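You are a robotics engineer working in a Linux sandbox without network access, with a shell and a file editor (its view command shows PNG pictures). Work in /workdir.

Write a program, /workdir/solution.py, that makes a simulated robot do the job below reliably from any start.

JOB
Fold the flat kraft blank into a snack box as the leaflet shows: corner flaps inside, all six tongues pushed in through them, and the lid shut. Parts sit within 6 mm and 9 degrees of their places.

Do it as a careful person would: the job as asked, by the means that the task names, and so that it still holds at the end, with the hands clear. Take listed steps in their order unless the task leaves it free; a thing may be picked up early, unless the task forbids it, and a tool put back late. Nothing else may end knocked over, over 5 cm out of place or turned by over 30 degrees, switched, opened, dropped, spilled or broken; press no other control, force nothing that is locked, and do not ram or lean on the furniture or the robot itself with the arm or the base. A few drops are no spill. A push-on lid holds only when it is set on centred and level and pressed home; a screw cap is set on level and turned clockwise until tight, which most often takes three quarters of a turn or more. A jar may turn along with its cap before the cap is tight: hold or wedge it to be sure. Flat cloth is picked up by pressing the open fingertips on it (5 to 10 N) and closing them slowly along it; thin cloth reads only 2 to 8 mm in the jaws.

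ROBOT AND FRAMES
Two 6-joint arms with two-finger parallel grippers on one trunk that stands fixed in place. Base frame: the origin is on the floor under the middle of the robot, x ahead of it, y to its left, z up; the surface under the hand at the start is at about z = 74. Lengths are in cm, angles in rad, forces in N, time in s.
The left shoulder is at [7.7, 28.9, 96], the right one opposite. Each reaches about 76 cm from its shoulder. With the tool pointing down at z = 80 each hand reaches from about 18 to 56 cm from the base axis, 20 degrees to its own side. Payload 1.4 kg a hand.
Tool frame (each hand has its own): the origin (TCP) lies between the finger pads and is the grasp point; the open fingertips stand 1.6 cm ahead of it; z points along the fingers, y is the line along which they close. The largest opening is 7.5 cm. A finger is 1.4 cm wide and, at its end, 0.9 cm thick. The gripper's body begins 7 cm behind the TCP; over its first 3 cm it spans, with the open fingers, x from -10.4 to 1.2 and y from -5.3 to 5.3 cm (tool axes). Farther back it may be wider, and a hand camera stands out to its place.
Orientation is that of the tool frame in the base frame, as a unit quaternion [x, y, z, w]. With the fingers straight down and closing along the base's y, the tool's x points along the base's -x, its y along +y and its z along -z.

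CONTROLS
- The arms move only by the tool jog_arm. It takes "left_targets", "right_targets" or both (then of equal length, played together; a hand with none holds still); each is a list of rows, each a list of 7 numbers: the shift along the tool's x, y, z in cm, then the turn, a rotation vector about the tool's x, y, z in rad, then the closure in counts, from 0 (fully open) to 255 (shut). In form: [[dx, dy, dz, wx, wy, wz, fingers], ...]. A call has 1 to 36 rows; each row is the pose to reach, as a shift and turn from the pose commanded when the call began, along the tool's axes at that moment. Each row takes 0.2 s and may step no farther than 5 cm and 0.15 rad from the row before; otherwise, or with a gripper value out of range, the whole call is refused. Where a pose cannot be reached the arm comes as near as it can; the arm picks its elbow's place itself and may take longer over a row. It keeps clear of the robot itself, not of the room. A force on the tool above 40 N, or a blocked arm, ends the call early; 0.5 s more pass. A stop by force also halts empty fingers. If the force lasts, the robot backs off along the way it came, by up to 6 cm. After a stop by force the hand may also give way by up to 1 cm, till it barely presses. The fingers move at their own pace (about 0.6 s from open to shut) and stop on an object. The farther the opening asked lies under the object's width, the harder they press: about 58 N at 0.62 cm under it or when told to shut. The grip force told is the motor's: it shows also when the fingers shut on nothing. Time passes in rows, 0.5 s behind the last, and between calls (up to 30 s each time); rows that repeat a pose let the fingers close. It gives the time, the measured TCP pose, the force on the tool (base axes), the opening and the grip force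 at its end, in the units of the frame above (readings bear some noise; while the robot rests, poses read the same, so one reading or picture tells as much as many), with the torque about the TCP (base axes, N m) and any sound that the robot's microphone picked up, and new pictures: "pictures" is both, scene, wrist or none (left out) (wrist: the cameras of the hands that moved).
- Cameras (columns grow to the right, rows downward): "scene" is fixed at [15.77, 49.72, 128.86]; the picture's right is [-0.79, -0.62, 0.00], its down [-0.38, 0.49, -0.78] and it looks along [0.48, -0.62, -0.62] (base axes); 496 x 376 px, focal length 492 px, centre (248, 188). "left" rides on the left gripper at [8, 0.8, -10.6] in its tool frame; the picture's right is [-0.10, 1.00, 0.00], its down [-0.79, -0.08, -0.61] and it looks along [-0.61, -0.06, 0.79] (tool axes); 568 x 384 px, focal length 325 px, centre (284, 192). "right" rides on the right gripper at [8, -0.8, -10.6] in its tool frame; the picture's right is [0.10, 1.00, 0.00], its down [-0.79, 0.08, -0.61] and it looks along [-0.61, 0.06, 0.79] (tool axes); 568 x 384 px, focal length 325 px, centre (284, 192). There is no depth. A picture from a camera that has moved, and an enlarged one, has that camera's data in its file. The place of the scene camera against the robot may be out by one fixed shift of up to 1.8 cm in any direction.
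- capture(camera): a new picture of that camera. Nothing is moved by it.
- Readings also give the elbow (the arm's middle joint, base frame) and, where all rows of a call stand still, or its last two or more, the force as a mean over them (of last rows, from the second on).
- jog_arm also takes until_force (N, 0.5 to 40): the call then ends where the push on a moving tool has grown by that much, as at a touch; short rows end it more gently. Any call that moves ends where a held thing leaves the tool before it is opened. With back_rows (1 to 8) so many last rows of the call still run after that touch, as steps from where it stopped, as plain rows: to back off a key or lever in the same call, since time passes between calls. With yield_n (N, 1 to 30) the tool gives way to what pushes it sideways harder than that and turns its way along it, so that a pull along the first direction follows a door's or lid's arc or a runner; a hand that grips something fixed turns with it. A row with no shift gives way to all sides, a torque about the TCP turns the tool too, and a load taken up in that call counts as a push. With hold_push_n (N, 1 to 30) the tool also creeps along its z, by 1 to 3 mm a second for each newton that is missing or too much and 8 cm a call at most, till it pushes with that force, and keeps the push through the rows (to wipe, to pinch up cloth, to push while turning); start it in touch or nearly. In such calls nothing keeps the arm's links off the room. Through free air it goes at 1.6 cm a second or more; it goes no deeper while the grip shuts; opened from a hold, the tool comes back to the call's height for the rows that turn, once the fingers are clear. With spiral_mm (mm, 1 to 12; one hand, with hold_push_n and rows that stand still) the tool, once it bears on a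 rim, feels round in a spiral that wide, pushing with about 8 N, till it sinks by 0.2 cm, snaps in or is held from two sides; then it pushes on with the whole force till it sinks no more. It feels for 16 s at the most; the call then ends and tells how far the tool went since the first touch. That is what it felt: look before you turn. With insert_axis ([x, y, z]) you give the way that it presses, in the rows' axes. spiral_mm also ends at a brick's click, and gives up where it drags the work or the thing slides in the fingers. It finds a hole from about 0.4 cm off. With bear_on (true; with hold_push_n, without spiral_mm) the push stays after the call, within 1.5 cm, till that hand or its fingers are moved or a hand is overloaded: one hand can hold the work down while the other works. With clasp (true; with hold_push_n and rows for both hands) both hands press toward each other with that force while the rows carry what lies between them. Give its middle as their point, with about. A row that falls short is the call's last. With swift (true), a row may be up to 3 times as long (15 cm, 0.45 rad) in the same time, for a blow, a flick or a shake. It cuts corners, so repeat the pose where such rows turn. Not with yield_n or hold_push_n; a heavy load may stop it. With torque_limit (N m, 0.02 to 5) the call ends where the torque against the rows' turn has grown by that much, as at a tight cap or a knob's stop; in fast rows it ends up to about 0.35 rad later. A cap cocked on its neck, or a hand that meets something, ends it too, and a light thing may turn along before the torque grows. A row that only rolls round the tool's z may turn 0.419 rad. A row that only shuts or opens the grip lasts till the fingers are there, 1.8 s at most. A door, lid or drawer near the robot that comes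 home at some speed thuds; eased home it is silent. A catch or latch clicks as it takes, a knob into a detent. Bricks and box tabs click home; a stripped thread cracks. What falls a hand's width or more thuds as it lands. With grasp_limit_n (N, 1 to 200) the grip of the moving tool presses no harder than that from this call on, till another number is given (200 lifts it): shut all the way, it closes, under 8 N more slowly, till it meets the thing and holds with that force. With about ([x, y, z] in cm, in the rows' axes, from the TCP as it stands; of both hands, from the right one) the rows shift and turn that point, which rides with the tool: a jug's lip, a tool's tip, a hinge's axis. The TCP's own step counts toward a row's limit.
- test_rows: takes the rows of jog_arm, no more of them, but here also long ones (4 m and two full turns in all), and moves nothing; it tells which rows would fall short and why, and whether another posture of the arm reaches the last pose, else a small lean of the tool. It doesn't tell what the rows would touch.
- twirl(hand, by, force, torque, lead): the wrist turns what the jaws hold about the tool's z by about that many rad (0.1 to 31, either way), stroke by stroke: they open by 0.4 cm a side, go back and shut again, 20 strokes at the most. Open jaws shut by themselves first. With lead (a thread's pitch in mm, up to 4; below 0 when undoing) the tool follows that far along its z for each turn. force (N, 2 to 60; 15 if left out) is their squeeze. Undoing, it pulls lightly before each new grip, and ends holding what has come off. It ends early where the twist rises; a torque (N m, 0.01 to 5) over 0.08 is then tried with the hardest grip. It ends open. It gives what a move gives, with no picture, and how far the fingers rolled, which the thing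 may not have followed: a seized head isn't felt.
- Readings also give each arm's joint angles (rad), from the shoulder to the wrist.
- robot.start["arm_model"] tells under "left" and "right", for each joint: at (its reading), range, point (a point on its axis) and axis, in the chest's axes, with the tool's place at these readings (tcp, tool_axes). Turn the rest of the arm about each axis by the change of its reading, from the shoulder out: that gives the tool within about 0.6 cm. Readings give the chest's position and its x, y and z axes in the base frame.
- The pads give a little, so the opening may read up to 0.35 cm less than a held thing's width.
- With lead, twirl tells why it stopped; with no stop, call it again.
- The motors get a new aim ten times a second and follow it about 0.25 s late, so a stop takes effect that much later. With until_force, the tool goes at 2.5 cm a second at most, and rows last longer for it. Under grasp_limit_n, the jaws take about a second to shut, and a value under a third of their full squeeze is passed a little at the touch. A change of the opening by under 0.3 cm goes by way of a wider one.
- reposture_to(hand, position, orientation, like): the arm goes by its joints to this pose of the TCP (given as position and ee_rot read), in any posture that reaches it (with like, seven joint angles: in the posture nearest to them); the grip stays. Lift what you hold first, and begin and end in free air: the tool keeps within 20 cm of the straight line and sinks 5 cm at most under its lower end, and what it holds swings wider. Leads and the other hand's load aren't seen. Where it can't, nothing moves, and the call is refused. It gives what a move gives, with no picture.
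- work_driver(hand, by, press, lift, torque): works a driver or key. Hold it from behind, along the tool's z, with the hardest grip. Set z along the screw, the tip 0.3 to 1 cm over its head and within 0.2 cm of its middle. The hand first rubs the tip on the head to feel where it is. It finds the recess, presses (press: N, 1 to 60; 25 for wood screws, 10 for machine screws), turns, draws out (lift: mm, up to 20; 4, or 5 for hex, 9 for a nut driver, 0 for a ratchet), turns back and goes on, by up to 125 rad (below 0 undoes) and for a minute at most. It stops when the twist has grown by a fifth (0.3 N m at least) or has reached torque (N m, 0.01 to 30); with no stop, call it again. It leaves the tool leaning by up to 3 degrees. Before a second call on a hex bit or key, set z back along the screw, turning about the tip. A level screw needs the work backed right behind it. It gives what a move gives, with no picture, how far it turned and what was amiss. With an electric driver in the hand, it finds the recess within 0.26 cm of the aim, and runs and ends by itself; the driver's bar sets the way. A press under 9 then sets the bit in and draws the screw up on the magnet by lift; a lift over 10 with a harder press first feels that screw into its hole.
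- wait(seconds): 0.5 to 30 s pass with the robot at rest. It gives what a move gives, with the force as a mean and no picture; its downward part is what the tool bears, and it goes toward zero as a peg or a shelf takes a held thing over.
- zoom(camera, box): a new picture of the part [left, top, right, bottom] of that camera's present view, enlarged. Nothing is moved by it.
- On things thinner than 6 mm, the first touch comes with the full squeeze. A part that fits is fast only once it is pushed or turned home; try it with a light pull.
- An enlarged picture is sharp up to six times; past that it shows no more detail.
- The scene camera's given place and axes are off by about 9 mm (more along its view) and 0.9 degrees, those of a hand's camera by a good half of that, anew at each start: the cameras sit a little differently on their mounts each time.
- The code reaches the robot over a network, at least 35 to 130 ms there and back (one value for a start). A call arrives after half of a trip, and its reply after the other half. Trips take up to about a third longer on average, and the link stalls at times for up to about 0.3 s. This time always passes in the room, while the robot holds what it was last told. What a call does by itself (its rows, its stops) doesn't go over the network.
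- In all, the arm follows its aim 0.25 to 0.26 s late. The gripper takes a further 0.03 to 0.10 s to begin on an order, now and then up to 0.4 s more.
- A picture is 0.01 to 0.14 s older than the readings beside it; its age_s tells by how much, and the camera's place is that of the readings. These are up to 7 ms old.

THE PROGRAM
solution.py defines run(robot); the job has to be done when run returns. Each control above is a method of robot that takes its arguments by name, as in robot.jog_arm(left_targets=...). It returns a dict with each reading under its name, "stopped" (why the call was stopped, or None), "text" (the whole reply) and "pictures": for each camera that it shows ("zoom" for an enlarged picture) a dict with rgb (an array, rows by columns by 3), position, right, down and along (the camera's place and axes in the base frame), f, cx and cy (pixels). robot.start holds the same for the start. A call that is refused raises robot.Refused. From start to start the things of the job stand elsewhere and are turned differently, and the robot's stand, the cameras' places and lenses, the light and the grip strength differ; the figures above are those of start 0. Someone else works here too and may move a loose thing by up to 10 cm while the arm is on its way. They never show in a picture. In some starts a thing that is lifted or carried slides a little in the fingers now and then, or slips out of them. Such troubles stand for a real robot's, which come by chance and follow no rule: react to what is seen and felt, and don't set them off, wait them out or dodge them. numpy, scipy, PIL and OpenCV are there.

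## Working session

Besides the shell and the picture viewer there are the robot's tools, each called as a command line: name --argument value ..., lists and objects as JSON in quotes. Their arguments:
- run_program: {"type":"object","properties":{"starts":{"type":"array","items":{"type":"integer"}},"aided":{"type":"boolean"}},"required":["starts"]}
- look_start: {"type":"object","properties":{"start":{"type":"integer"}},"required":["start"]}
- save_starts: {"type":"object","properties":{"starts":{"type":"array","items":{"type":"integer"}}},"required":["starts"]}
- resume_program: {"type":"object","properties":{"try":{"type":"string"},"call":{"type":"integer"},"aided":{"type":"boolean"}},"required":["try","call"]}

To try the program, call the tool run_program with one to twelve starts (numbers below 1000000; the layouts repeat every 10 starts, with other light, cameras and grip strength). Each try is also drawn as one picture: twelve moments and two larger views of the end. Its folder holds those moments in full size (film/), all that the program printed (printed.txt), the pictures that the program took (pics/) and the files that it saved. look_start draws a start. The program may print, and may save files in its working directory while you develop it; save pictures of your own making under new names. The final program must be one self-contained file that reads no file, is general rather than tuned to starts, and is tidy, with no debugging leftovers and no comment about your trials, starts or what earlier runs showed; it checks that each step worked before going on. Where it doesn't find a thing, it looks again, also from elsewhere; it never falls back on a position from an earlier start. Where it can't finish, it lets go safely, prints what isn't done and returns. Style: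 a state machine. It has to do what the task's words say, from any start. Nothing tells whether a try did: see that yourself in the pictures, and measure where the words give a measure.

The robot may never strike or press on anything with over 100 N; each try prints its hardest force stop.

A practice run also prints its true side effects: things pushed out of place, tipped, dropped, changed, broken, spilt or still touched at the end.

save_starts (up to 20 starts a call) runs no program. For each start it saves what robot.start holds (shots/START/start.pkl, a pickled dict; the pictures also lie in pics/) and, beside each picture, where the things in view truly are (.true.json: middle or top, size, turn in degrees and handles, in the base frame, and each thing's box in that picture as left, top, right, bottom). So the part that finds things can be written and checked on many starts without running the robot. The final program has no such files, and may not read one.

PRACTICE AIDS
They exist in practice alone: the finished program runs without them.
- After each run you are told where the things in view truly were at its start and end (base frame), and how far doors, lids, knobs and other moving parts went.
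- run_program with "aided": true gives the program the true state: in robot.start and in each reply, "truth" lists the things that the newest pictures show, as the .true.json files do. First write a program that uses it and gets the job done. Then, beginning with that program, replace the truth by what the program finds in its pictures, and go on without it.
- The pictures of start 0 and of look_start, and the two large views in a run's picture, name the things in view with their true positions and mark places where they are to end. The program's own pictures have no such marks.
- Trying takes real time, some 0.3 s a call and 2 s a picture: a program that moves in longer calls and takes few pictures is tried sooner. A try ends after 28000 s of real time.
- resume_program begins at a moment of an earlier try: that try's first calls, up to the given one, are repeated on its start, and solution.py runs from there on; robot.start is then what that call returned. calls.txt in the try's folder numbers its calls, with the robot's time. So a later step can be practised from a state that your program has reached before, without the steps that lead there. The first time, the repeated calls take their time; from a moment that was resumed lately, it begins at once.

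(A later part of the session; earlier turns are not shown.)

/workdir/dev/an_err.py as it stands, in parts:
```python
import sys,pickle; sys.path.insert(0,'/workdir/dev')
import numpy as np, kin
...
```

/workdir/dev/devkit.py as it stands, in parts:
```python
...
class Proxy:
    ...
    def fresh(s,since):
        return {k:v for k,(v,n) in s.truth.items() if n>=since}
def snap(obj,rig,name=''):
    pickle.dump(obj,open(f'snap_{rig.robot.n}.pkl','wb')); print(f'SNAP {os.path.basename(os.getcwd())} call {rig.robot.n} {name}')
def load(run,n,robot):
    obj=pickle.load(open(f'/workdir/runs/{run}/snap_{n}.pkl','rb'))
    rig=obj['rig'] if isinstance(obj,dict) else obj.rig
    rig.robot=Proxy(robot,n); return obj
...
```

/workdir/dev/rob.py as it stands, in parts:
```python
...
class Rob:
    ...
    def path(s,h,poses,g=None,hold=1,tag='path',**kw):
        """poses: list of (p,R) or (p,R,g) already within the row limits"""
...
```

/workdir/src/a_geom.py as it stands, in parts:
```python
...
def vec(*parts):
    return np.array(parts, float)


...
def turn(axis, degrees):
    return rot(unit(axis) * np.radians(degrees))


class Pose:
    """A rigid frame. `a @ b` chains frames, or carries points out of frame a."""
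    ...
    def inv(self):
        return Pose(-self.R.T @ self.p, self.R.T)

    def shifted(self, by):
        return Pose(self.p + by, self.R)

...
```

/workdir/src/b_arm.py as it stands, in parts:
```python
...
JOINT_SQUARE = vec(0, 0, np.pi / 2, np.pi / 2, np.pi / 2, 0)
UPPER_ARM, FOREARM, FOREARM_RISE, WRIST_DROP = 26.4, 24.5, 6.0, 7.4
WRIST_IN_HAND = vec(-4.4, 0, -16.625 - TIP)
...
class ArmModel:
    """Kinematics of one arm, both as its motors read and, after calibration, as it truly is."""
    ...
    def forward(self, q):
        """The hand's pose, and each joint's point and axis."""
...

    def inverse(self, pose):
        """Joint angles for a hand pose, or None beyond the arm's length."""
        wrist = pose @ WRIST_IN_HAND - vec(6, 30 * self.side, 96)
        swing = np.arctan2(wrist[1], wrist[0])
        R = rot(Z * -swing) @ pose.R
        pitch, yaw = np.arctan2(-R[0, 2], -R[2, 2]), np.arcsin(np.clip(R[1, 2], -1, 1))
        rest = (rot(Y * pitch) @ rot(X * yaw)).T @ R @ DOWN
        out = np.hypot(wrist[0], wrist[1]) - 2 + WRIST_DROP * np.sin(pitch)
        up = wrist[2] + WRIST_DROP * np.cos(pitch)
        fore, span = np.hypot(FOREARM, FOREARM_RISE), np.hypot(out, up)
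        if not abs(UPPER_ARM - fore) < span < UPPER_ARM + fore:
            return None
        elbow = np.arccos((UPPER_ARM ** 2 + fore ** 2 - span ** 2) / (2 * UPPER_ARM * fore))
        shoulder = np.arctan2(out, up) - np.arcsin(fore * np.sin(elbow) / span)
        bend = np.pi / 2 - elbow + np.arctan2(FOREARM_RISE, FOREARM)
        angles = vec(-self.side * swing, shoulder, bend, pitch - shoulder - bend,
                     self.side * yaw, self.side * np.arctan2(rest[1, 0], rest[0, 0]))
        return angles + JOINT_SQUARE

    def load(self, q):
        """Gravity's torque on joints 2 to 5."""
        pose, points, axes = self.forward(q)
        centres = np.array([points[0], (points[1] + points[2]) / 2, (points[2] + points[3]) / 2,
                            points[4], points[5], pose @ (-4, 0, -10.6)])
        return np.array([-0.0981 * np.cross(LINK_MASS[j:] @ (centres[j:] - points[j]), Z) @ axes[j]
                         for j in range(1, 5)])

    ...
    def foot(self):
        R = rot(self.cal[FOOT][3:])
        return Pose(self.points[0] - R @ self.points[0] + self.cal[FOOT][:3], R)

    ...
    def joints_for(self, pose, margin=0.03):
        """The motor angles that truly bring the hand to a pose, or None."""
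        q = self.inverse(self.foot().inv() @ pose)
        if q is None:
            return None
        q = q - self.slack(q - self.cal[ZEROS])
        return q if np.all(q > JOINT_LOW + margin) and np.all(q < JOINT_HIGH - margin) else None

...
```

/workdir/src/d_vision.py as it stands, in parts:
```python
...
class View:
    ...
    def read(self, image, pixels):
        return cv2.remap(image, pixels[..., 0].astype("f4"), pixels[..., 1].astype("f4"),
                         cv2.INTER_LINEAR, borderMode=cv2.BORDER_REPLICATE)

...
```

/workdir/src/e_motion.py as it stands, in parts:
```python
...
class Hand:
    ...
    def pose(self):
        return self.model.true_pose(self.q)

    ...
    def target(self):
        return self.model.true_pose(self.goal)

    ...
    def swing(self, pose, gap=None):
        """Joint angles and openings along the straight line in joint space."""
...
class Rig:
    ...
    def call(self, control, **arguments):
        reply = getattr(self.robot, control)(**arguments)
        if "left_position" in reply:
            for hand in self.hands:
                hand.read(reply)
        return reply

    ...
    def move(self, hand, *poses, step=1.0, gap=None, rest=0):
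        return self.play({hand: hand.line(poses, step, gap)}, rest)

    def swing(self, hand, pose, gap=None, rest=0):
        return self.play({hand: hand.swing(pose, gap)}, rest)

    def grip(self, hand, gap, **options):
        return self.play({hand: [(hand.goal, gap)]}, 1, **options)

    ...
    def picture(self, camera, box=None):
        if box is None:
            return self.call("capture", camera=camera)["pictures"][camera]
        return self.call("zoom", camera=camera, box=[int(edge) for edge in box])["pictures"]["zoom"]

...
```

resume_program --try "009_start7" --call 118 --aided true

```text
start 7: the program ran to its end; ended at 460 s after 86 calls; force stops 0; side effects: kraft is still touched; picture: runs/011_start7/film.png
truly, at the start (base frame, cm): kraft snack box middle [44.6, -4.2, 74.0], turned -1.0 degrees; kraft snack box left back tongue middle [33.1, 0.0, 75.0], turned to -0.0 degrees (shut 65.0, open 0.0); kraft snack box left lid skirt middle [36.1, 13.9, 74.3], turned to 12.0 degrees (shut 90.0, open 0.0); kraft snack box left back corner flap middle [36.3, 4.5, 74.0], turned to 0.0 degrees (shut 90.0, open 0.0); kraft snack box left lid tongue middle [35.9, 17.7, 74.4], turned to -0.0 degrees (shut 36.0, open 0.0); kraft snack box left front corner flap middle [34.7, -12.6, 74.7], turned to -0.0 degrees (shut 90.0, open 0.0); kraft snack box left front tongue middle [32.9, -7.8, 75.0], turned to -0.0 degrees (shut 65.0, open 0.0); kraft snack box left lid corner flap middle [36.1, 21.2, 74.3], turned to -0.0 degrees (shut 90.0, open 0.0); kraft snack box left wall middle [34.7, -4.0, 74.7], turned to 11.9 degrees (shut 90.0, open 0.0); kraft snack box front wall middle [44.3, -13.0, 74.7], turned to 11.8 degrees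 (shut 90.0, open 0.0); kraft snack box lid middle [45.0, 13.7, 74.0], turned to -0.0 degrees (shut 90.0, open 0.0); kraft snack box back wall middle [44.8, 4.7, 74.0], turned to -0.0 degrees (shut 90.0, open 0.0); large gold collar middle [43.5, -30.0, 75.7], turned -90.0 degrees; kraft snack box lid lip middle [45.2, 21.0, 74.4], turned to 12.0 degrees (shut 90.0, open 0.0); kraft snack box right front corner flap middle [54.0, -13.1, 74.7], turned to -0.0 degrees (shut 90.0, open 0.0); kraft snack box right back corner flap middle [53.2, 4.0, 74.0], turned to 0.0 degrees (shut 90.0, open 0.0)
truly, at the end (base frame, cm): kraft snack box middle [44.8, -4.5, 74.0], turned -2.0 degrees; kraft snack box front wall middle [44.6, -10.4, 77.2], turned to 86.3 degrees (shut 90.0, open 0.0); kraft snack box back wall middle [45.1, 4.4, 74.1], turned to 0.1 degrees (shut 90.0, open 0.0); kraft snack box left back corner flap middle [36.6, 4.3, 74.1], turned to 0.2 degrees (shut 90.0, open 0.0); kraft snack box right back corner flap middle [53.5, 3.8, 74.1], turned to 0.1 degrees (shut 90.0, open 0.0); kraft snack box left front corner flap middle [34.9, -10.1, 77.0], turned to -2.0 degrees (shut 90.0, open 0.0); kraft snack box left wall middle [34.9, -4.1, 74.6], turned to 9.7 degrees (shut 90.0, open 0.0); kraft snack box right wall middle [54.6, -4.8, 74.6], turned to 9.7 degrees (shut 90.0, open 0.0); kraft snack box right front corner flap middle [54.2, -10.8, 77.0], turned to -2.0 degrees (shut 90.0, open 0.0); kraft snack box left back tongue middle [33.3, -0.2, 74.8], turned to -0.0 degrees (shut 65.0, open 0.0); kraft snack box right front tongue middle [56.2, -8.7, 74.8], turned to -0.0 degrees (shut 65.0, open 0.0); kraft snack box lid middle [45.4, 13.5, 74.1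], turned to -0.2 degrees (shut 90.0, open 0.0); large gold collar middle [41.7, -28.6, 75.7], turned -106.0 degrees; kraft snack box left lid skirt middle [36.4, 13.8, 74.4], turned to 12.0 degrees (shut 90.0, open 0.0); kraft snack box right lid skirt middle [54.3, 13.2, 74.4], turned to 12.0 degrees (shut 90.0, open 0.0); kraft snack box lid lip middle [45.6, 20.8, 74.4], turned to 12.0 degrees (shut 90.0, open 0.0)
truly, parts that move: kraft snack box left back tongue turns from 65 (shut) to 0 (open) degrees: -0 at the start, -0 to -0 on the way, -0 at the end; kraft snack box left lid skirt turns from 90 (shut) to 0 (open) degrees: 12 at the start, 12 to 12 on the way, 12 at the end; kraft snack box left back corner flap turns from 90 (shut) to 0 (open) degrees: 0 at the start, 0 to 0.2 on the way, 0.2 at the end; kraft snack box left lid tongue turns from 36 (shut) to 0 (open) degrees: -0 at the start, -0 to -0 on the way, -0 at the end; kraft snack box left front corner flap turns from 90 (shut) to 0 (open) degrees: -0 at the start, -11.9 to -0 on the way, -2 at the end; kraft snack box left front tongue turns from 65 (shut) to 0 (open) degrees: -0 at the start, -0 to -0 on the way, -0 at the end; kraft snack box left lid corner flap turns from 90 (shut) to 0 (open) degrees: -0 at the start, -0 to -0 on the way, -0 at the end; kraft snack box left wall turns from 90 (shut) to 0 (open) degrees: 11.9 at the start, 8.6 to 11.9 on the way, 9.7 at the end
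71.0
67.6
flat 5.9 67.6 [ 0.05 -0.63  0.17] 0.0
flat 5.6 67.5 [ 0.07 -0.7  -0.07] 0.0
flat 5.3 67.3 [ 0.08 -0.7  -0.11] 0.0
flat 5 65.7 [ 0.09 -0.72 -0.15] 0.0
flat 4.5 59.3 [ 0.05 -0.82 -0.14] 0.0
flat 4 55.5 [ 0.05 -0.83 -0.18] 0.0
flat 3.5 52.4 [ 0.05 -0.87 -0.2 ] 0.0
flat 3 51.0 [ 0.19 -1.71 -0.87] 0.0
flat 2.5 36.0 [ 0.01 -2.78 -1.32] 0.0
flat 2 34.2 [ 0.14 -3.02 -1.37] 0.0
rest 50.6
straight 5.9 50.6 [-2.17 -0.16  1.15] 0.0
straight 5.6 50.6 [-2.13 -0.04  0.78] 0.0
straight 5.3 50.6 [-2.12  0.01  0.37] 0.0
straight 5 50.6 [-2.18 -0.13  0.13] 0.0
straight 4.5 50.6 [-2.19 -0.14 -0.34] 0.0
rest 50.6
inner 5.9 50.6 [ 0.2  -4.41  1.25] 2.99
inner 5.6 50.6 [ 0.1  -4.38  0.76] 2.99
inner 5.3 50.6 [ 0.06 -4.34  0.56] 2.99
rest 50.6
at 115 0 114.1 [-0.04 -4.02  4.67] [-2.1 -1.3 -0.2]
  back 67.1
at 115 60 116.0 [ 0.06 -3.89  4.63] [-0.9 -0.4  0.2]
  back 67.1
at 115 0 114.9 [ 0.14 -3.91  4.8 ] [-0.9 -0.6  1.1]
  back 67.1
at 150 0 148.2 [ 0.11 -1.75  2.83] [ 0.  -1.4  1.2]
  back 78.1
at 150 0 149.0 [ 0.09 -1.64  2.82] [-2.  -0.4  1.7]
  back 82.8
at 165 0 153.5 [ 0.01 -1.49  2.42] [-1.2 -3.7  5.2]
  back 86.9
86.6
86.4
86.3
SNAP 011_start7 call 204
```

```bash
cd /workdir; cat > solution.py <<'EOF'
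import sys,os,time
sys.path.insert(0,'/workdir/dev')
from devkit import *
from f_calib import *
def run(robot):
    o=load('011_start7',204,robot); rig,cal=o['rig'],o['cal']; card=cal.card; L,R=rig.hands; C=card.pose
    C=Pose(C.p+[.2,-.27,0],turn(Z,-1)@C.R)
    def ang():
        n=rig.robot.n+1; rig.picture('scene'); t=rig.robot.fresh(n)
        if 'front' not in t: rig.picture('right'); t=rig.robot.fresh(n)
        return t.get('front',np.nan)
    def edge(a): return -5.7-6.3*np.cos(np.radians(a)),6.3*np.sin(np.radians(a))
    rig.move(R,Pose(C@[0,-11,9],R.target.R)); print(ang())
    for name,RR,y0,g in (('flat',aim((0,-.17,-1),x=-X),-5.9,0),('straight',aim((0,-.17,-1),x=Y),-5.9,0),('inner',aim((0,-.17,-1),x=-X),-3.7,3)):
        RR=C.R@RR
        ya=-9 if not g else -6
        rig.swing(R,Pose(C@[0,ya,8],RR),gap=g); rig.move(R,Pose(C@[0,ya,5.7],RR),Pose(C@[0,y0,5.7],RR),step=.5)
        for z in (6.0,5.7,5.4,5,4.5,4,3.5,3,2.5,2)[:3 if g else 10 if name=='flat' else 5]:
            rig.move(R,Pose(C@[0,y0-(6-z)*.17,z],RR),rest=1); a=ang(); e=edge(a); p=R.pose.inv()@(C@[0,*e])
            print(name,z,a,p,R.opening,C.inv()@R.pose.p)
        rig.move(R,Pose(C@[0,ya,4],RR),Pose(C@[0,ya,8],RR)); print('rest',ang(),rig.robot.box[0]['centre'])
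    RR=C.R@aim((0,.72,-.69),x=-X)
    def at(a,r=5.0,off=.3):
        a=np.radians(a); p=vec(0,-5.7-r*np.cos(a)-off*np.sin(a),max(.3,r*np.sin(a)-off*np.cos(a)))
        return Pose(C@p,RR)
    rig.swing(R,Pose(C@[0,-11,8],RR),gap=0); rig.move(R,Pose(C@[0,-11,4],RR),at(55))
    for a,w in ((150,0),(150,0),(150,30),(150,0),(150,30)):
        rig.move(R,*[at(b) for b in np.arange(55,a+1,5)],rest=1)
        for _ in range(w//30): rig.call('wait',seconds=30)
        print('at',a,w,ang(),C.inv()@R.pose.p,R.force)
        rig.move(R,*[at(b) for b in np.arange(a,54,-5)],rest=1); print('  back',ang())
    snap(o,rig)
EOF
```

```text
(no output)
```

resume_program --try "011_start7" --call 204 --aided true

```text
start 7: the program ran to its end; ended at 624 s after 74 calls; force stops 0; side effects: kraft is still touched; picture: runs/012_start7/film.png
truly, at the start (base frame, cm): kraft snack box middle [44.6, -4.2, 74.0], turned -1.0 degrees; kraft snack box left back tongue middle [33.1, 0.0, 75.0], turned to -0.0 degrees (shut 65.0, open 0.0); kraft snack box left lid skirt middle [36.1, 13.9, 74.3], turned to 12.0 degrees (shut 90.0, open 0.0); kraft snack box left back corner flap middle [36.3, 4.5, 74.0], turned to 0.0 degrees (shut 90.0, open 0.0); kraft snack box left lid tongue middle [35.9, 17.7, 74.4], turned to -0.0 degrees (shut 36.0, open 0.0); kraft snack box left front corner flap middle [34.7, -12.6, 74.7], turned to -0.0 degrees (shut 90.0, open 0.0); kraft snack box left front tongue middle [32.9, -7.8, 75.0], turned to -0.0 degrees (shut 65.0, open 0.0); kraft snack box left lid corner flap middle [36.1, 21.2, 74.3], turned to -0.0 degrees (shut 90.0, open 0.0); kraft snack box left wall middle [34.7, -4.0, 74.7], turned to 11.9 degrees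 (shut 90.0, open 0.0); kraft snack box front wall middle [44.3, -13.0, 74.7], turned to 11.8 degrees (shut 90.0, open 0.0); kraft snack box lid middle [45.0, 13.7, 74.0], turned to -0.0 degrees (shut 90.0, open 0.0); kraft snack box back wall middle [44.8, 4.7, 74.0], turned to -0.0 degrees (shut 90.0, open 0.0); large gold collar middle [43.5, -30.0, 75.7], turned -90.0 degrees; kraft snack box lid lip middle [45.2, 21.0, 74.4], turned to 12.0 degrees (shut 90.0, open 0.0); kraft snack box right front corner flap middle [54.0, -13.1, 74.7], turned to -0.0 degrees (shut 90.0, open 0.0); kraft snack box right back corner flap middle [53.2, 4.0, 74.0], turned to 0.0 degrees (shut 90.0, open 0.0)
truly, at the end (base frame, cm): kraft snack box middle [44.8, -4.5, 74.0], turned -2.0 degrees; kraft snack box front wall middle [44.7, -10.4, 77.2], turned to 86.9 degrees (shut 90.0, open 0.0); kraft snack box back wall middle [45.1, 4.4, 74.1], turned to 0.1 degrees (shut 90.0, open 0.0); kraft snack box left back corner flap middle [36.6, 4.2, 74.1], turned to 0.2 degrees (shut 90.0, open 0.0); kraft snack box right back corner flap middle [53.5, 3.7, 74.1], turned to 0.2 degrees (shut 90.0, open 0.0); kraft snack box left front corner flap middle [35.0, -10.2, 77.0], turned to -2.1 degrees (shut 90.0, open 0.0); kraft snack box left wall middle [35.0, -4.3, 74.5], turned to 9.4 degrees (shut 90.0, open 0.0); kraft snack box right wall middle [54.7, -4.8, 74.5], turned to 9.4 degrees (shut 90.0, open 0.0); kraft snack box right front corner flap middle [54.3, -10.8, 77.0], turned to -2.1 degrees (shut 90.0, open 0.0); kraft snack box left back tongue middle [33.4, -0.3, 74.8], turned to -0.0 degrees (shut 65.0, open 0.0); kraft snack box left front tongue middle [33.1, -8.1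, 74.8], turned to -0.0 degrees (shut 65.0, open 0.0); kraft snack box right front tongue middle [56.3, -8.8, 74.8], turned to -0.0 degrees (shut 65.0, open 0.0); kraft snack box lid middle [45.4, 13.4, 74.1], turned to -0.2 degrees (shut 90.0, open 0.0); large gold collar middle [41.7, -28.6, 75.7], turned -106.0 degrees; kraft snack box left lid skirt middle [36.4, 13.7, 74.4], turned to 12.0 degrees (shut 90.0, open 0.0); kraft snack box right lid skirt middle [54.3, 13.1, 74.4], turned to 12.0 degrees (shut 90.0, open 0.0)
truly, parts that move: kraft snack box left back tongue turns from 65 (shut) to 0 (open) degrees: -0 at the start, -0 to -0 on the way, -0 at the end; kraft snack box left lid skirt turns from 90 (shut) to 0 (open) degrees: 12 at the start, 12 to 12 on the way, 12 at the end; kraft snack box left back corner flap turns from 90 (shut) to 0 (open) degrees: 0 at the start, 0 to 0.2 on the way, 0.2 at the end; kraft snack box left lid tongue turns from 36 (shut) to 0 (open) degrees: -0 at the start, -0 to -0 on the way, -0 at the end; kraft snack box left front corner flap turns from 90 (shut) to 0 (open) degrees: -0 at the start, -12 to -0 on the way, -2.1 at the end; kraft snack box left front tongue turns from 65 (shut) to 0 (open) degrees: -0 at the start, -0 to -0 on the way, -0 at the end; kraft snack box left lid corner flap turns from 90 (shut) to 0 (open) degrees: -0 at the start, -0 to -0 on the way, -0 at the end; kraft snack box left wall turns from 90 (shut) to 0 (open) degrees: 11.9 at the start, 8.4 to 11.9 on the way, 9.4 at the end
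86.2
flat 6.0 95.9 [-0.07  0.75 -0.55] 0.0 [-0.07 -5.89  5.85]
flat 5.7 96.1 [-0.01  0.78 -0.68] 0.0 [-0.01 -5.91  5.73]
flat 5.4 95.8 [-0.12  0.83 -1.09] 0.0 [-0.12 -6.06  5.33]
flat 5 96.3 [-0.05  0.88 -1.3 ] 0.0 [-0.05 -6.09  5.13]
flat 4.5 96.5 [-0.08  0.93 -1.38] 0.0 [-0.08 -6.13  5.06]
flat 4 96.6 [ 0.02  0.9  -1.43] 0.0 [ 0.02 -6.1   5.  ]
flat 3.5 96.7 [ 0.03  0.9  -1.46] 0.0 [ 0.04 -6.09  4.97]
flat 3 97.9 [ 0.04  0.92 -1.48] 0.0 [ 0.04 -5.98  4.92]
flat 2.5 99.2 [ 0.02  0.94 -1.5 ] 0.0 [ 0.03 -5.85  4.88]
flat 2 100.1 [ 0.06  0.98 -1.56] 0.0 [ 0.07 -5.79  4.8 ]
rest 67.6 [44.8, -4.5, 74.0]
straight 6.0 95.0 [ 0.69 -0.02 -0.5 ] 0.0 [ 0.02 -5.91  5.9 ]
straight 5.7 95.0 [ 0.79  0.15 -0.93] 0.0 [-0.16 -6.09  5.5 ]
straight 5.4 95.4 [ 0.79 -0.01 -0.94] 0.0 [ 0.   -6.04  5.48]
straight 5 95.7 [ 0.85 -0.02 -1.29] 0.0 [ 0.02 -6.13  5.14]
straight 4.5 96.7 [ 0.73  0.06 -1.34] 0.0 [-0.06 -5.9   5.05]
rest 70.8 [44.8, -4.5, 74.0]
inner 6.0 70.8 [ 0.05 -3.94  0.78] 3.03 [ 0.07 -3.76  6.08]
inner 5.7 70.8 [ 0.1  -4.01  0.63] 3.03 [ 0.11 -3.71  5.92]
inner 5.4 70.8 [-0.02 -4.02  0.16] 3.03 [-0.01 -3.78  5.44]
rest 67.6 [44.8, -4.5, 74.0]
at 150 0 147.3 [ 0.05 -1.7   2.85] [-2.3 -2.5  1.8]
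  back 86.9
at 150 0 147.6 [ 0.11 -1.66  2.87] [-1.7 -1.   0.6]
  back 86.9
at 150 30 148.5 [ 0.09 -1.65  2.81] [-0.2 -1.2  1.1]
  back 86.9
at 150 0 147.3 [ 0.1  -1.65  2.9 ] [-2.1 -1.3  0.3]
  back 86.9
at 150 30 149.1 [ 0.1  -1.66  2.75] [-1.3 -1.   0.5]
  back 86.9
SNAP 012_start7 call 278
```

```bash
cd /workdir; cat > solution.py <<'EOF'
import sys,os,time
sys.path.insert(0,'/workdir/dev')
from devkit import *
from f_calib import *
def run(robot):
    o=load('011_start7',204,robot); rig,cal=o['rig'],o['cal']; card=cal.card; L,R=rig.hands; C=card.pose
    C=Pose(C.p+[.2,-.27,0],turn(Z,-1)@C.R)
    def ang():
        n=rig.robot.n+1; rig.picture('scene'); t=rig.robot.fresh(n)
        if 'front' not in t: rig.picture('right'); t=rig.robot.fresh(n)
        return t.get('front',np.nan)
    def edge(a): return -5.7-6.3*np.cos(np.radians(a)),6.3*np.sin(np.radians(a))
    rig.move(R,Pose(C@[0,-11,9],R.target.R)); print(ang())
    for name,RR,g,ds in (('flat',aim((0,-.17,-1),x=-X),0,(.3,.7,1.1,1.5,1.9,2.3,2.7,3.2,3.8,4.5,5.3)),('flat2',aim((0,-.17,-1),x=X*-1),3,(.5,1.1,1.9,2.7,3.8)),('straight',aim((0,-.17,-1),x=Y),0,(.4,1.1,1.5,1.9,2.7,3.5,4.5)),('sloped',aim((0,-.17,-1),x=-Y+.3*X),0,())):
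        if not ds: continue
        RR=C.R@RR; ya=-9 if not g else -6.3
        rig.swing(R,Pose(C@[0,ya,8],RR),gap=g)
        for d in ds:
            z=6.3-d; y0=-6.0-d*.17-(d*.2 if name=='flat' else 0)+(2.3 if g else 0)
            rig.move(R,Pose(C@[0,y0-2.3,R.target.p[2]-74.05],RR),Pose(C@[0,y0-2.3,z],RR),Pose(C@[0,y0,z],RR),rest=1); a=ang(); p=R.pose.inv()@(C@[0,*edge(a)])
            print(name,d,a,p,R.opening,C.inv()@R.pose.p)
        rig.move(R,Pose(C@[0,y0-2.3,z],RR),Pose(C@[0,y0-2.3,8],RR)); print('rest',ang(),rig.robot.box[0]['centre'])
    RR=C.R@aim(-Z,x=-X)
    rig.swing(R,Pose(C@[0,-5.7,8],RR),gap=3); rig.move(R,Pose(C@[0,-5.7,5.3],RR),rest=1); rig.grip(R,0,grasp_limit_n=10); rig.grip(R,0);a=ang(); print('pinch',a,R.pose.inv()@(C@[0,*edge(a)]),R.opening,R.force)
    for b in ([184,140,384,275],): rig.picture('right',b)
    rig.picture('left')
EOF
```

```text
(no output)
```

resume_program --try "011_start7" --call 204 --aided true

```text
start 7: the program ran to its end; ended at 540 s after 64 calls; force stops 0; side effects: kraft is still touched; picture: runs/013_start7/film.png
truly, at the start (base frame, cm): kraft snack box middle [44.6, -4.2, 74.0], turned -1.0 degrees; kraft snack box left back tongue middle [33.1, 0.0, 75.0], turned to -0.0 degrees (shut 65.0, open 0.0); kraft snack box left lid skirt middle [36.1, 13.9, 74.3], turned to 12.0 degrees (shut 90.0, open 0.0); kraft snack box left back corner flap middle [36.3, 4.5, 74.0], turned to 0.0 degrees (shut 90.0, open 0.0); kraft snack box left lid tongue middle [35.9, 17.7, 74.4], turned to -0.0 degrees (shut 36.0, open 0.0); kraft snack box left front corner flap middle [34.7, -12.6, 74.7], turned to -0.0 degrees (shut 90.0, open 0.0); kraft snack box left front tongue middle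 [32.9, -7.8, 75.0], turned to -0.0 degrees (shut 65.0, open 0.0); kraft snack box left lid corner flap middle [36.1, 21.2, 74.3], turned to -0.0 degrees (shut 90.0, open 0.0); kraft snack box left wall middle [34.7, -4.0, 74.7], turned to 11.9 degrees (shut 90.0, open 0.0); kraft snack box front wall middle [44.3, -13.0, 74.7], turned to 11.8 degrees (shut 90.0, open 0.0); kraft snack box lid middle [45.0, 13.7, 74.0], turned to -0.0 degrees (shut 90.0, open 0.0); kraft snack box back wall middle [44.8, 4.7, 74.0], turned to -0.0 degrees (shut 90.0, open 0.0); large gold collar middle [43.5, -30.0, 75.7], turned -90.0 degrees; kraft snack box lid lip middle [45.2, 21.0, 74.4], turned to 12.0 degrees (shut 90.0, open 0.0); kraft snack box right front corner flap middle [54.0, -13.1, 74.7], turned to -0.0 degrees (shut 90.0, open 0.0); kraft snack box right back corner flap middle [53.2, 4.0, 74.0], turned to 0.0 degrees (shut 90.0, open 0.0)
truly, at the end (base frame, cm): kraft snack box middle [44.8, -4.5, 74.0], turned -2.0 degrees; kraft snack box front wall middle [44.6, -12.1, 76.6], turned to 52.7 degrees (shut 90.0, open 0.0); kraft snack box back wall middle [45.1, 4.4, 74.1], turned to 0.1 degrees (shut 90.0, open 0.0); kraft snack box left back corner flap middle [36.6, 4.2, 74.1], turned to 0.2 degrees (shut 90.0, open 0.0); kraft snack box right back corner flap middle [53.5, 3.7, 74.1], turned to 0.2 degrees (shut 90.0, open 0.0); kraft snack box left front corner flap middle [35.0, -11.8, 76.4], turned to -0.9 degrees (shut 90.0, open 0.0); kraft snack box left wall middle [34.9, -4.2, 74.6], turned to 10.0 degrees (shut 90.0, open 0.0); kraft snack box right wall middle [54.7, -4.8, 74.6], turned to 10.0 degrees (shut 90.0, open 0.0); kraft snack box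 right front corner flap middle [54.2, -12.4, 76.4], turned to -0.9 degrees (shut 90.0, open 0.0); kraft snack box left back tongue middle [33.3, -0.3, 74.9], turned to -0.0 degrees (shut 65.0, open 0.0); kraft snack box right back tongue middle [56.5, -1.0, 74.9], turned to -0.0 degrees (shut 65.0, open 0.0); kraft snack box right front tongue middle [56.3, -8.8, 74.9], turned to -0.0 degrees (shut 65.0, open 0.0); kraft snack box lid middle [45.4, 13.4, 74.1], turned to -0.1 degrees (shut 90.0, open 0.0); kraft snack box left lid skirt middle [36.4, 13.7, 74.4], turned to 12.0 degrees (shut 90.0, open 0.0); kraft snack box right lid skirt middle [54.3, 13.1, 74.4], turned to 12.0 degrees (shut 90.0, open 0.0); large gold collar middle [41.7, -28.6, 75.7], turned -106.0 degrees
truly, parts that move: kraft snack box left back tongue turns from 65 (shut) to 0 (open) degrees: -0 at the start, -0 to -0 on the way, -0 at the end; kraft snack box left lid skirt turns from 90 (shut) to 0 (open) degrees: 12 at the start, 12 to 12 on the way, 12 at the end; kraft snack box left back corner flap turns from 90 (shut) to 0 (open) degrees: 0 at the start, 0 to 0.2 on the way, 0.2 at the end; kraft snack box left lid tongue turns from 36 (shut) to 0 (open) degrees: -0 at the start, -0 to -0 on the way, -0 at the end; kraft snack box left front corner flap turns from 90 (shut) to 0 (open) degrees: -0 at the start, -3.9 to -0 on the way, -0.9 at the end; kraft snack box left front tongue turns from 65 (shut) to 0 (open) degrees: -0 at the start, -0 to -0 on the way, -0 at the end; kraft snack box left lid corner flap turns from 90 (shut) to 0 (open) degrees: -0 at the start, -0 to -0 on the way, -0 at the end; kraft snack box left wall turns from 90 (shut) to 0 (open) degrees: 11.9 at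 the start, 9.7 to 11.9 on the way, 10 at the end
86.2
flat 0.3 93.4 [ 0.05  0.72 -0.34] 0.0 [ 0.05 -6.09  6.07]
flat 0.7 92.1 [ 0.07  0.75 -0.73] 0.0 [ 0.07 -6.33  5.7 ]
flat 1.1 91.9 [ 0.03  0.76 -1.12] 0.0 [ 0.04 -6.42  5.32]
flat 1.5 91.5 [-0.03  0.85 -1.59] 0.0 [-0.03 -6.63  4.87]
flat 1.9 91.4 [-0.    0.85 -2.02] 0.0 [ 0.   -6.72  4.45]
flat 2.3 91.5 [ 0.11  0.91 -2.46] 0.0 [ 0.11 -6.84  4.03]
flat 2.7 95.3 [-0.03  1.48 -3.  ] 0.0 [-0.02 -7.07  3.56]
flat 3.2 93.2 [ 0.01  1.5  -3.08] 0.0 [ 0.02 -7.34  3.5 ]
flat 3.8 92.1 [ 0.08  1.48 -3.18] 0.0 [ 0.09 -7.48  3.42]
flat 4.5 86.5 [ 0.08  1.36 -3.23] 0.0 [ 0.1  -8.    3.36]
flat 5.3 76.2 [ 0.05  1.24 -3.25] 0.0 [ 0.08 -9.08  3.19]
rest 67.6 [44.8, -4.5, 74.0]
flat2 0.5 67.6 [ 0.13 -4.17  0.77] 2.99 [ 0.12 -3.86  5.88]
flat2 1.1 67.6 [ 0.13 -4.25  0.16] 2.99 [ 0.12 -3.88  5.25]
flat2 1.9 67.6 [ 0.11 -4.23 -0.69] 2.99 [ 0.1  -4.05  4.43]
flat2 2.7 67.6 [ 0.05 -4.22 -1.57] 2.99 [ 0.05 -4.21  3.57]
flat2 3.8 67.3 [ 0.05 -4.32 -2.61] 2.99 [ 0.06 -4.3   2.52]
rest 67.0 [44.8, -4.5, 74.0]
straight 0.4 67.0 [-1.94 -0.2   0.48] 0.01 [ 0.2  -6.17  5.95]
straight 1.1 78.8 [-0.4   0.05 -0.09] 0.01 [-0.05 -6.54  6.02]
straight 1.5 75.0 [-0.59  0.04 -0.1 ] 0.01 [-0.04 -6.77  5.88]
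straight 1.9 67.0 [-2.14 -0.12 -1.06] 0.01 [ 0.12 -6.23  4.39]
straight 2.7 58.5 [-2.8  -0.1  -1.23] 0.01 [ 0.1  -6.44  3.69]
straight 3.5 49.7 [-3.52 -0.12 -1.44] 0.01 [ 0.14 -6.55  2.79]
straight 4.5 41.1 [-3.96  0.03 -1.68] 0.01 [-0.02 -6.83  1.82]
rest 52.7 [44.8, -4.5, 74.0]
pinch 52.7 [-0.05 -3.87  0.04] 0.01 [-0.9 -0.6 -0.6]
```

```bash
cd /workdir; cat > solution.py <<'EOF'
import sys,os,time
sys.path.insert(0,'/workdir/dev')
from devkit import *
from f_calib import *
def run(robot):
    o=load('011_start7',204,robot); rig,cal=o['rig'],o['cal']; card=cal.card; L,R=rig.hands; C=card.pose
    C=Pose(C.p+[.2,-.27,0],turn(Z,-1)@C.R)
    def ang():
        n=rig.robot.n+1; rig.picture('scene'); t=rig.robot.fresh(n)
        if 'front' not in t: rig.picture('right'); t=rig.robot.fresh(n)
        return t.get('front',np.nan)
    def edge(a): return -5.7-6.3*np.cos(np.radians(a)),6.3*np.sin(np.radians(a))
    rig.move(R,Pose(C@[0,-11,9],R.target.R)); print(ang())
    RL=C.R@aim((0,-.7,-.7),x=-X)
    rig.move(L,L.target.shifted(3*Z),Pose(C@[0,5,2],RL),Pose(C@[0,5,-.6],RL),rest=2); print('L',C.inv()@L.pose.p)
    RR=C.R@aim(-Z,x=-X)
    rig.swing(R,Pose(C@[0,-5.9,8],RR),gap=3); rig.move(R,Pose(C@[0,-5.9,5.3],RR),rest=1); rig.grip(R,0,grasp_limit_n=10); rig.grip(R,0);a=ang(); print('pinch',a,R.pose.inv()@(C@[0,*edge(a)]),R.opening,R.force)
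    rig.grip(R,3,grasp_limit_n=200); rig.move(R,Pose(C@[0,-5.9,8],RR))
    for name,RR,ds in (('sloped',aim(-Z,x=-Y),((.3,1),(.7,1.3),(1.1,1.6),(1.7,2.1),(2.1,2.5),(2.6,2.9),(3.3,3.5),(4,4.1))),('straight',aim((0,-.12,-1),x=Y),((.3,.4),(1.1,.5),(1.9,.6),(2.6,.7),(3.4,.8),(4.2,.9))),
        ('flat',aim((0,-.1,-1),x=-X),((2.7,.9),(3.4,1.4),(4.2,1.6),(5,2),(5.8,2.4)))):
        RR=C.R@RR
        rig.swing(R,Pose(C@[0,-10,8],RR),gap=0)
        for d,t in ds:
            z=6.3-d; y0=-5.6-t
            rig.move(R,Pose(C@[0,y0-3,R.target.p[2]-74.05],RR),Pose(C@[0,y0-3,z],RR),Pose(C@[0,y0,z],RR),rest=1); a=ang(); p=R.pose.inv()@(C@[0,*edge(a)])
            print(name,d,a,p,C.inv()@R.pose.p)
        rig.move(R,Pose(C@[0,y0-3,z],RR),Pose(C@[0,y0-3,8],RR)); print('rest',ang(),rig.robot.box[0]['centre'])
    snap(o,rig)
EOF
```

```text
(no output)
```

resume_program --try "011_start7" --call 204 --aided true

```text
start 7: the program ran to its end; ended at 546 s after 57 calls; force stops 0; side effects: kraft is still touched; picture: runs/014_start7/film.png
truly, at the start (base frame, cm): kraft snack box middle [44.6, -4.2, 74.0], turned -1.0 degrees; kraft snack box left back tongue middle [33.1, 0.0, 75.0], turned to -0.0 degrees (shut 65.0, open 0.0); kraft snack box left lid skirt middle [36.1, 13.9, 74.3], turned to 12.0 degrees (shut 90.0, open 0.0); kraft snack box left back corner flap middle [36.3, 4.5, 74.0], turned to 0.0 degrees (shut 90.0, open 0.0); kraft snack box left lid tongue middle [35.9, 17.7, 74.4], turned to -0.0 degrees (shut 36.0, open 0.0); kraft snack box left front corner flap middle [34.7, -12.6, 74.7], turned to -0.0 degrees (shut 90.0, open 0.0); kraft snack box left front tongue middle [32.9, -7.8, 75.0], turned to -0.0 degrees (shut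 65.0, open 0.0); kraft snack box left lid corner flap middle [36.1, 21.2, 74.3], turned to -0.0 degrees (shut 90.0, open 0.0); kraft snack box left wall middle [34.7, -4.0, 74.7], turned to 11.9 degrees (shut 90.0, open 0.0); kraft snack box front wall middle [44.3, -13.0, 74.7], turned to 11.8 degrees (shut 90.0, open 0.0); kraft snack box lid middle [45.0, 13.7, 74.0], turned to -0.0 degrees (shut 90.0, open 0.0); kraft snack box back wall middle [44.8, 4.7, 74.0], turned to -0.0 degrees (shut 90.0, open 0.0); large gold collar middle [43.5, -30.0, 75.7], turned -90.0 degrees; kraft snack box lid lip middle [45.2, 21.0, 74.4], turned to 12.0 degrees (shut 90.0, open 0.0); kraft snack box right front corner flap middle [54.0, -13.1, 74.7], turned to -0.0 degrees (shut 90.0, open 0.0); kraft snack box right back corner flap middle [53.2, 4.0, 74.0], turned to 0.0 degrees (shut 90.0, open 0.0)
truly, at the end (base frame, cm): kraft snack box middle [44.9, -4.8, 74.0], turned -2.0 degrees; kraft snack box back wall middle [45.2, 4.1, 74.0], turned to 0.0 degrees (shut 90.0, open 0.0); kraft snack box front wall middle [44.7, -13.3, 75.5], turned to 26.6 degrees (shut 90.0, open 0.0); kraft snack box right back corner flap middle [53.6, 3.4, 74.1], turned to 0.2 degrees (shut 90.0, open 0.0); kraft snack box left back corner flap middle [36.8, 3.9, 74.1], turned to 0.2 degrees (shut 90.0, open 0.0); kraft snack box right wall middle [54.8, -5.1, 74.6], turned to 10.3 degrees (shut 90.0, open 0.0); kraft snack box right back tongue middle [56.6, -1.3, 74.9], turned to -0.0 degrees (shut 65.0, open 0.0); kraft snack box left wall middle [35.1, -4.5, 74.6], turned to 10.3 degrees (shut 90.0, open 0.0); kraft snack box left back tongue middle [33.5, -0.5, 74.9], turned to -0.0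 degrees (shut 65.0, open 0.0); kraft snack box lid middle [45.5, 13.2, 74.0], turned to -0.0 degrees (shut 90.0, open 0.0); kraft snack box left front corner flap middle [35.0, -12.9, 75.4], turned to -0.1 degrees (shut 90.0, open 0.0); kraft snack box right front corner flap middle [54.3, -13.5, 75.4], turned to -0.1 degrees (shut 90.0, open 0.0); kraft snack box right lid skirt middle [54.4, 12.8, 74.4], turned to 12.0 degrees (shut 90.0, open 0.0); kraft snack box left lid skirt middle [36.5, 13.4, 74.4], turned to 12.0 degrees (shut 90.0, open 0.0); kraft snack box right front tongue middle [56.4, -9.1, 74.9], turned to -0.0 degrees (shut 65.0, open 0.0); kraft snack box left front tongue middle [33.2, -8.3, 74.9], turned to -0.0 degrees (shut 65.0, open 0.0)
truly, parts that move: kraft snack box left back tongue turns from 65 (shut) to 0 (open) degrees: -0 at the start, -0 to -0 on the way, -0 at the end; kraft snack box left lid skirt turns from 90 (shut) to 0 (open) degrees: 12 at the start, 12 to 12 on the way, 12 at the end; kraft snack box left back corner flap turns from 90 (shut) to 0 (open) degrees: 0 at the start, 0 to 0.2 on the way, 0.2 at the end; kraft snack box left lid tongue turns from 36 (shut) to 0 (open) degrees: -0 at the start, -0 to -0 on the way, -0 at the end; kraft snack box left front corner flap turns from 90 (shut) to 0 (open) degrees: -0 at the start, -5.2 to -0 on the way, -0.1 at the end; kraft snack box left front tongue turns from 65 (shut) to 0 (open) degrees: -0 at the start, -0 to -0 on the way, -0 at the end; kraft snack box left lid corner flap turns from 90 (shut) to 0 (open) degrees: -0 at the start, -0 to -0 on the way, -0 at the end; kraft snack box left wall turns from 90 (shut) to 0 (open) degrees: 11.9 at the start, 9.7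 to 11.9 on the way, 10.3 at the end
86.2
L [0.28 4.82 0.48]
pinch 89.7 [-0.15  0.18 -1.26] 0.01 [-1.8 -0.6 -0.1]
sloped 0.3 88.9 [-0.94  0.2  -0.27] [ 0.2  -6.76  6.03]
sloped 0.7 87.4 [-0.95  0.1  -0.78] [ 0.1  -6.93  5.51]
sloped 1.1 86.8 [-1.21  0.16 -0.97] [ 0.17 -7.26  5.32]
sloped 1.7 101.8 [-3.4  -0.17 -1.31] [-0.16 -7.82  4.87]
sloped 2.1 100.1 [-3.46 -0.13 -1.35] [-0.12 -8.06  4.87]
sloped 2.6 94.8 [-3.4  -0.12 -1.38] [-0.1  -8.59  4.92]
sloped 3.3 79.5 [-3.21 -0.13 -1.45] [ -0.17 -10.11   4.86]
sloped 4 41.7 [-0.77  0.14 -1.29] [  0.13 -11.23   2.94]
rest 59.4 [44.9, -4.8, 74.0]
straight 0.3 59.4 [-2.74 -0.12  0.92] [ 0.12 -6.08  6.02]
straight 1.1 83.8 [-0.16  0.03 -0.14] [-0.03 -6.24  6.11]
straight 1.9 73.6 [-0.57  0.02 -0.13] [-0.02 -6.93  5.83]
straight 2.6 58.5 [-2.91 -0.21 -1.2 ] [ 0.22 -6.25  3.83]
straight 3.4 51.0 [-3.43 -0.11 -1.64] [ 0.11 -6.46  2.86]
straight 4.2 46.2 [-3.9  -0.18 -1.95] [ 0.18 -6.41  2.16]
rest 54.0 [44.9, -4.8, 74.0]
flat 2.7 54.0 [ 0.09 -2.93 -1.26] [ 0.1  -6.62  3.54]
flat 3.4 53.6 [ 0.02 -2.53 -1.91] [ 0.03 -7.12  2.91]
flat 4.2 46.1 [-0.03 -3.04 -2.14] [-0.02 -7.26  2.11]
flat 5 30.2 [ 0.05 -3.62 -1.43] [ 0.06 -7.68  1.39]
flat 5.8 11.8 [ 0.06 -3.95 -0.41] [ 0.05 -7.97  0.5 ]
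rest 26.6 [44.9, -4.8, 74.0]
SNAP 014_start7 call 261
```

```bash
cd /workdir; python3 - <<'EOF'
import re
s=open('src/b_arm.py').read()
old=s[s.index('    def inverse(self, pose):'):s.index('    def load(self, q):')]
new='''    def inverse(self, p, R):
        """Joint angles for hand places p and axes R, one or many. They are NaN beyond the arm's length."""
        wrist = p + R @ WRIST_IN_HAND - vec(6, 30 * self.side, 96)
        swing = np.arctan2(wrist[..., 1], wrist[..., 0])
        c, s = np.cos(swing)[..., None], np.sin(swing)[..., None]
        ahead, aside, above = c * R[..., 0, :] + s * R[..., 1, :], c * R[..., 1, :] - s * R[..., 0, :], R[..., 2, :]
        pitch, yaw = np.arctan2(-ahead[..., 2], -above[..., 2]), np.arcsin(np.clip(aside[..., 2], -1, 1))
        lead = np.cos(pitch)[..., None] * ahead - np.sin(pitch)[..., None] * above
        out = np.hypot(wrist[..., 0], wrist[..., 1]) - 2 + WRIST_DROP * np.sin(pitch)
        up = wrist[..., 2] + WRIST_DROP * np.cos(pitch)
        fore, span = np.hypot(FOREARM, FOREARM_RISE), np.hypot(out, up)
        with np.errstate(invalid="ignore"):
            elbow = np.arccos((UPPER_ARM ** 2 + fore ** 2 - span ** 2) / (2 * UPPER_ARM * fore))
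            shoulder = np.arctan2(out, up) - np.arcsin(fore * np.sin(elbow) / span)
        bend = np.pi / 2 - elbow + np.arctan2(FOREARM_RISE, FOREARM)
        roll = np.arctan2(-lead[..., 1], -lead[..., 0])
        return JOINT_SQUARE + np.stack([-self.side * swing, shoulder, bend, pitch - shoulder - bend,
                                        self.side * yaw, self.side * roll], -1)

'''
s=s.replace(old,new)
s=s.replace('''        q = self.inverse(self.foot().inv() @ pose)
        if q is None:
            return None
''','''        pose = self.foot().inv() @ pose
        q = self.inverse(pose.p, pose.R)
        if np.isnan(q).any():
            return None
''')
open('src/b_arm.py','w').write(s)
EOF
python3 - <<'EOF'
import sys; sys.path.insert(0,'/workdir/src')
from b_arm import *
rng=np.random.default_rng(0)
for side in (1,-1):
    m=ArmModel(side)
    for i in range(4):
        q=JOINT_SQUARE+rng.uniform(-.8,.8,6); P=m.forward(q)[0]
        print((m.inverse(P.p,P.R)-q).round(4), q[5].round(2))
EOF
```

```text
[-0.  0. -0.  0. -0.  0.] 0.66
[ 0. -0. -0.  0. -0.  0.] -0.8
[ 0. -0.  0.  0.  0.  0.] 0.07
[ 0.  0. -0.  0.  0.  0.] 0.24
[ 0. -0.  0.  0. -0.  0.] 0.24
[ 0.  0. -0.  0.  0.  0.] -0.3
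[-0.  0. -0.  0.  0. -0.] -0.29
[-0. -0. -0.  0.  0. -0.] 0.2
```

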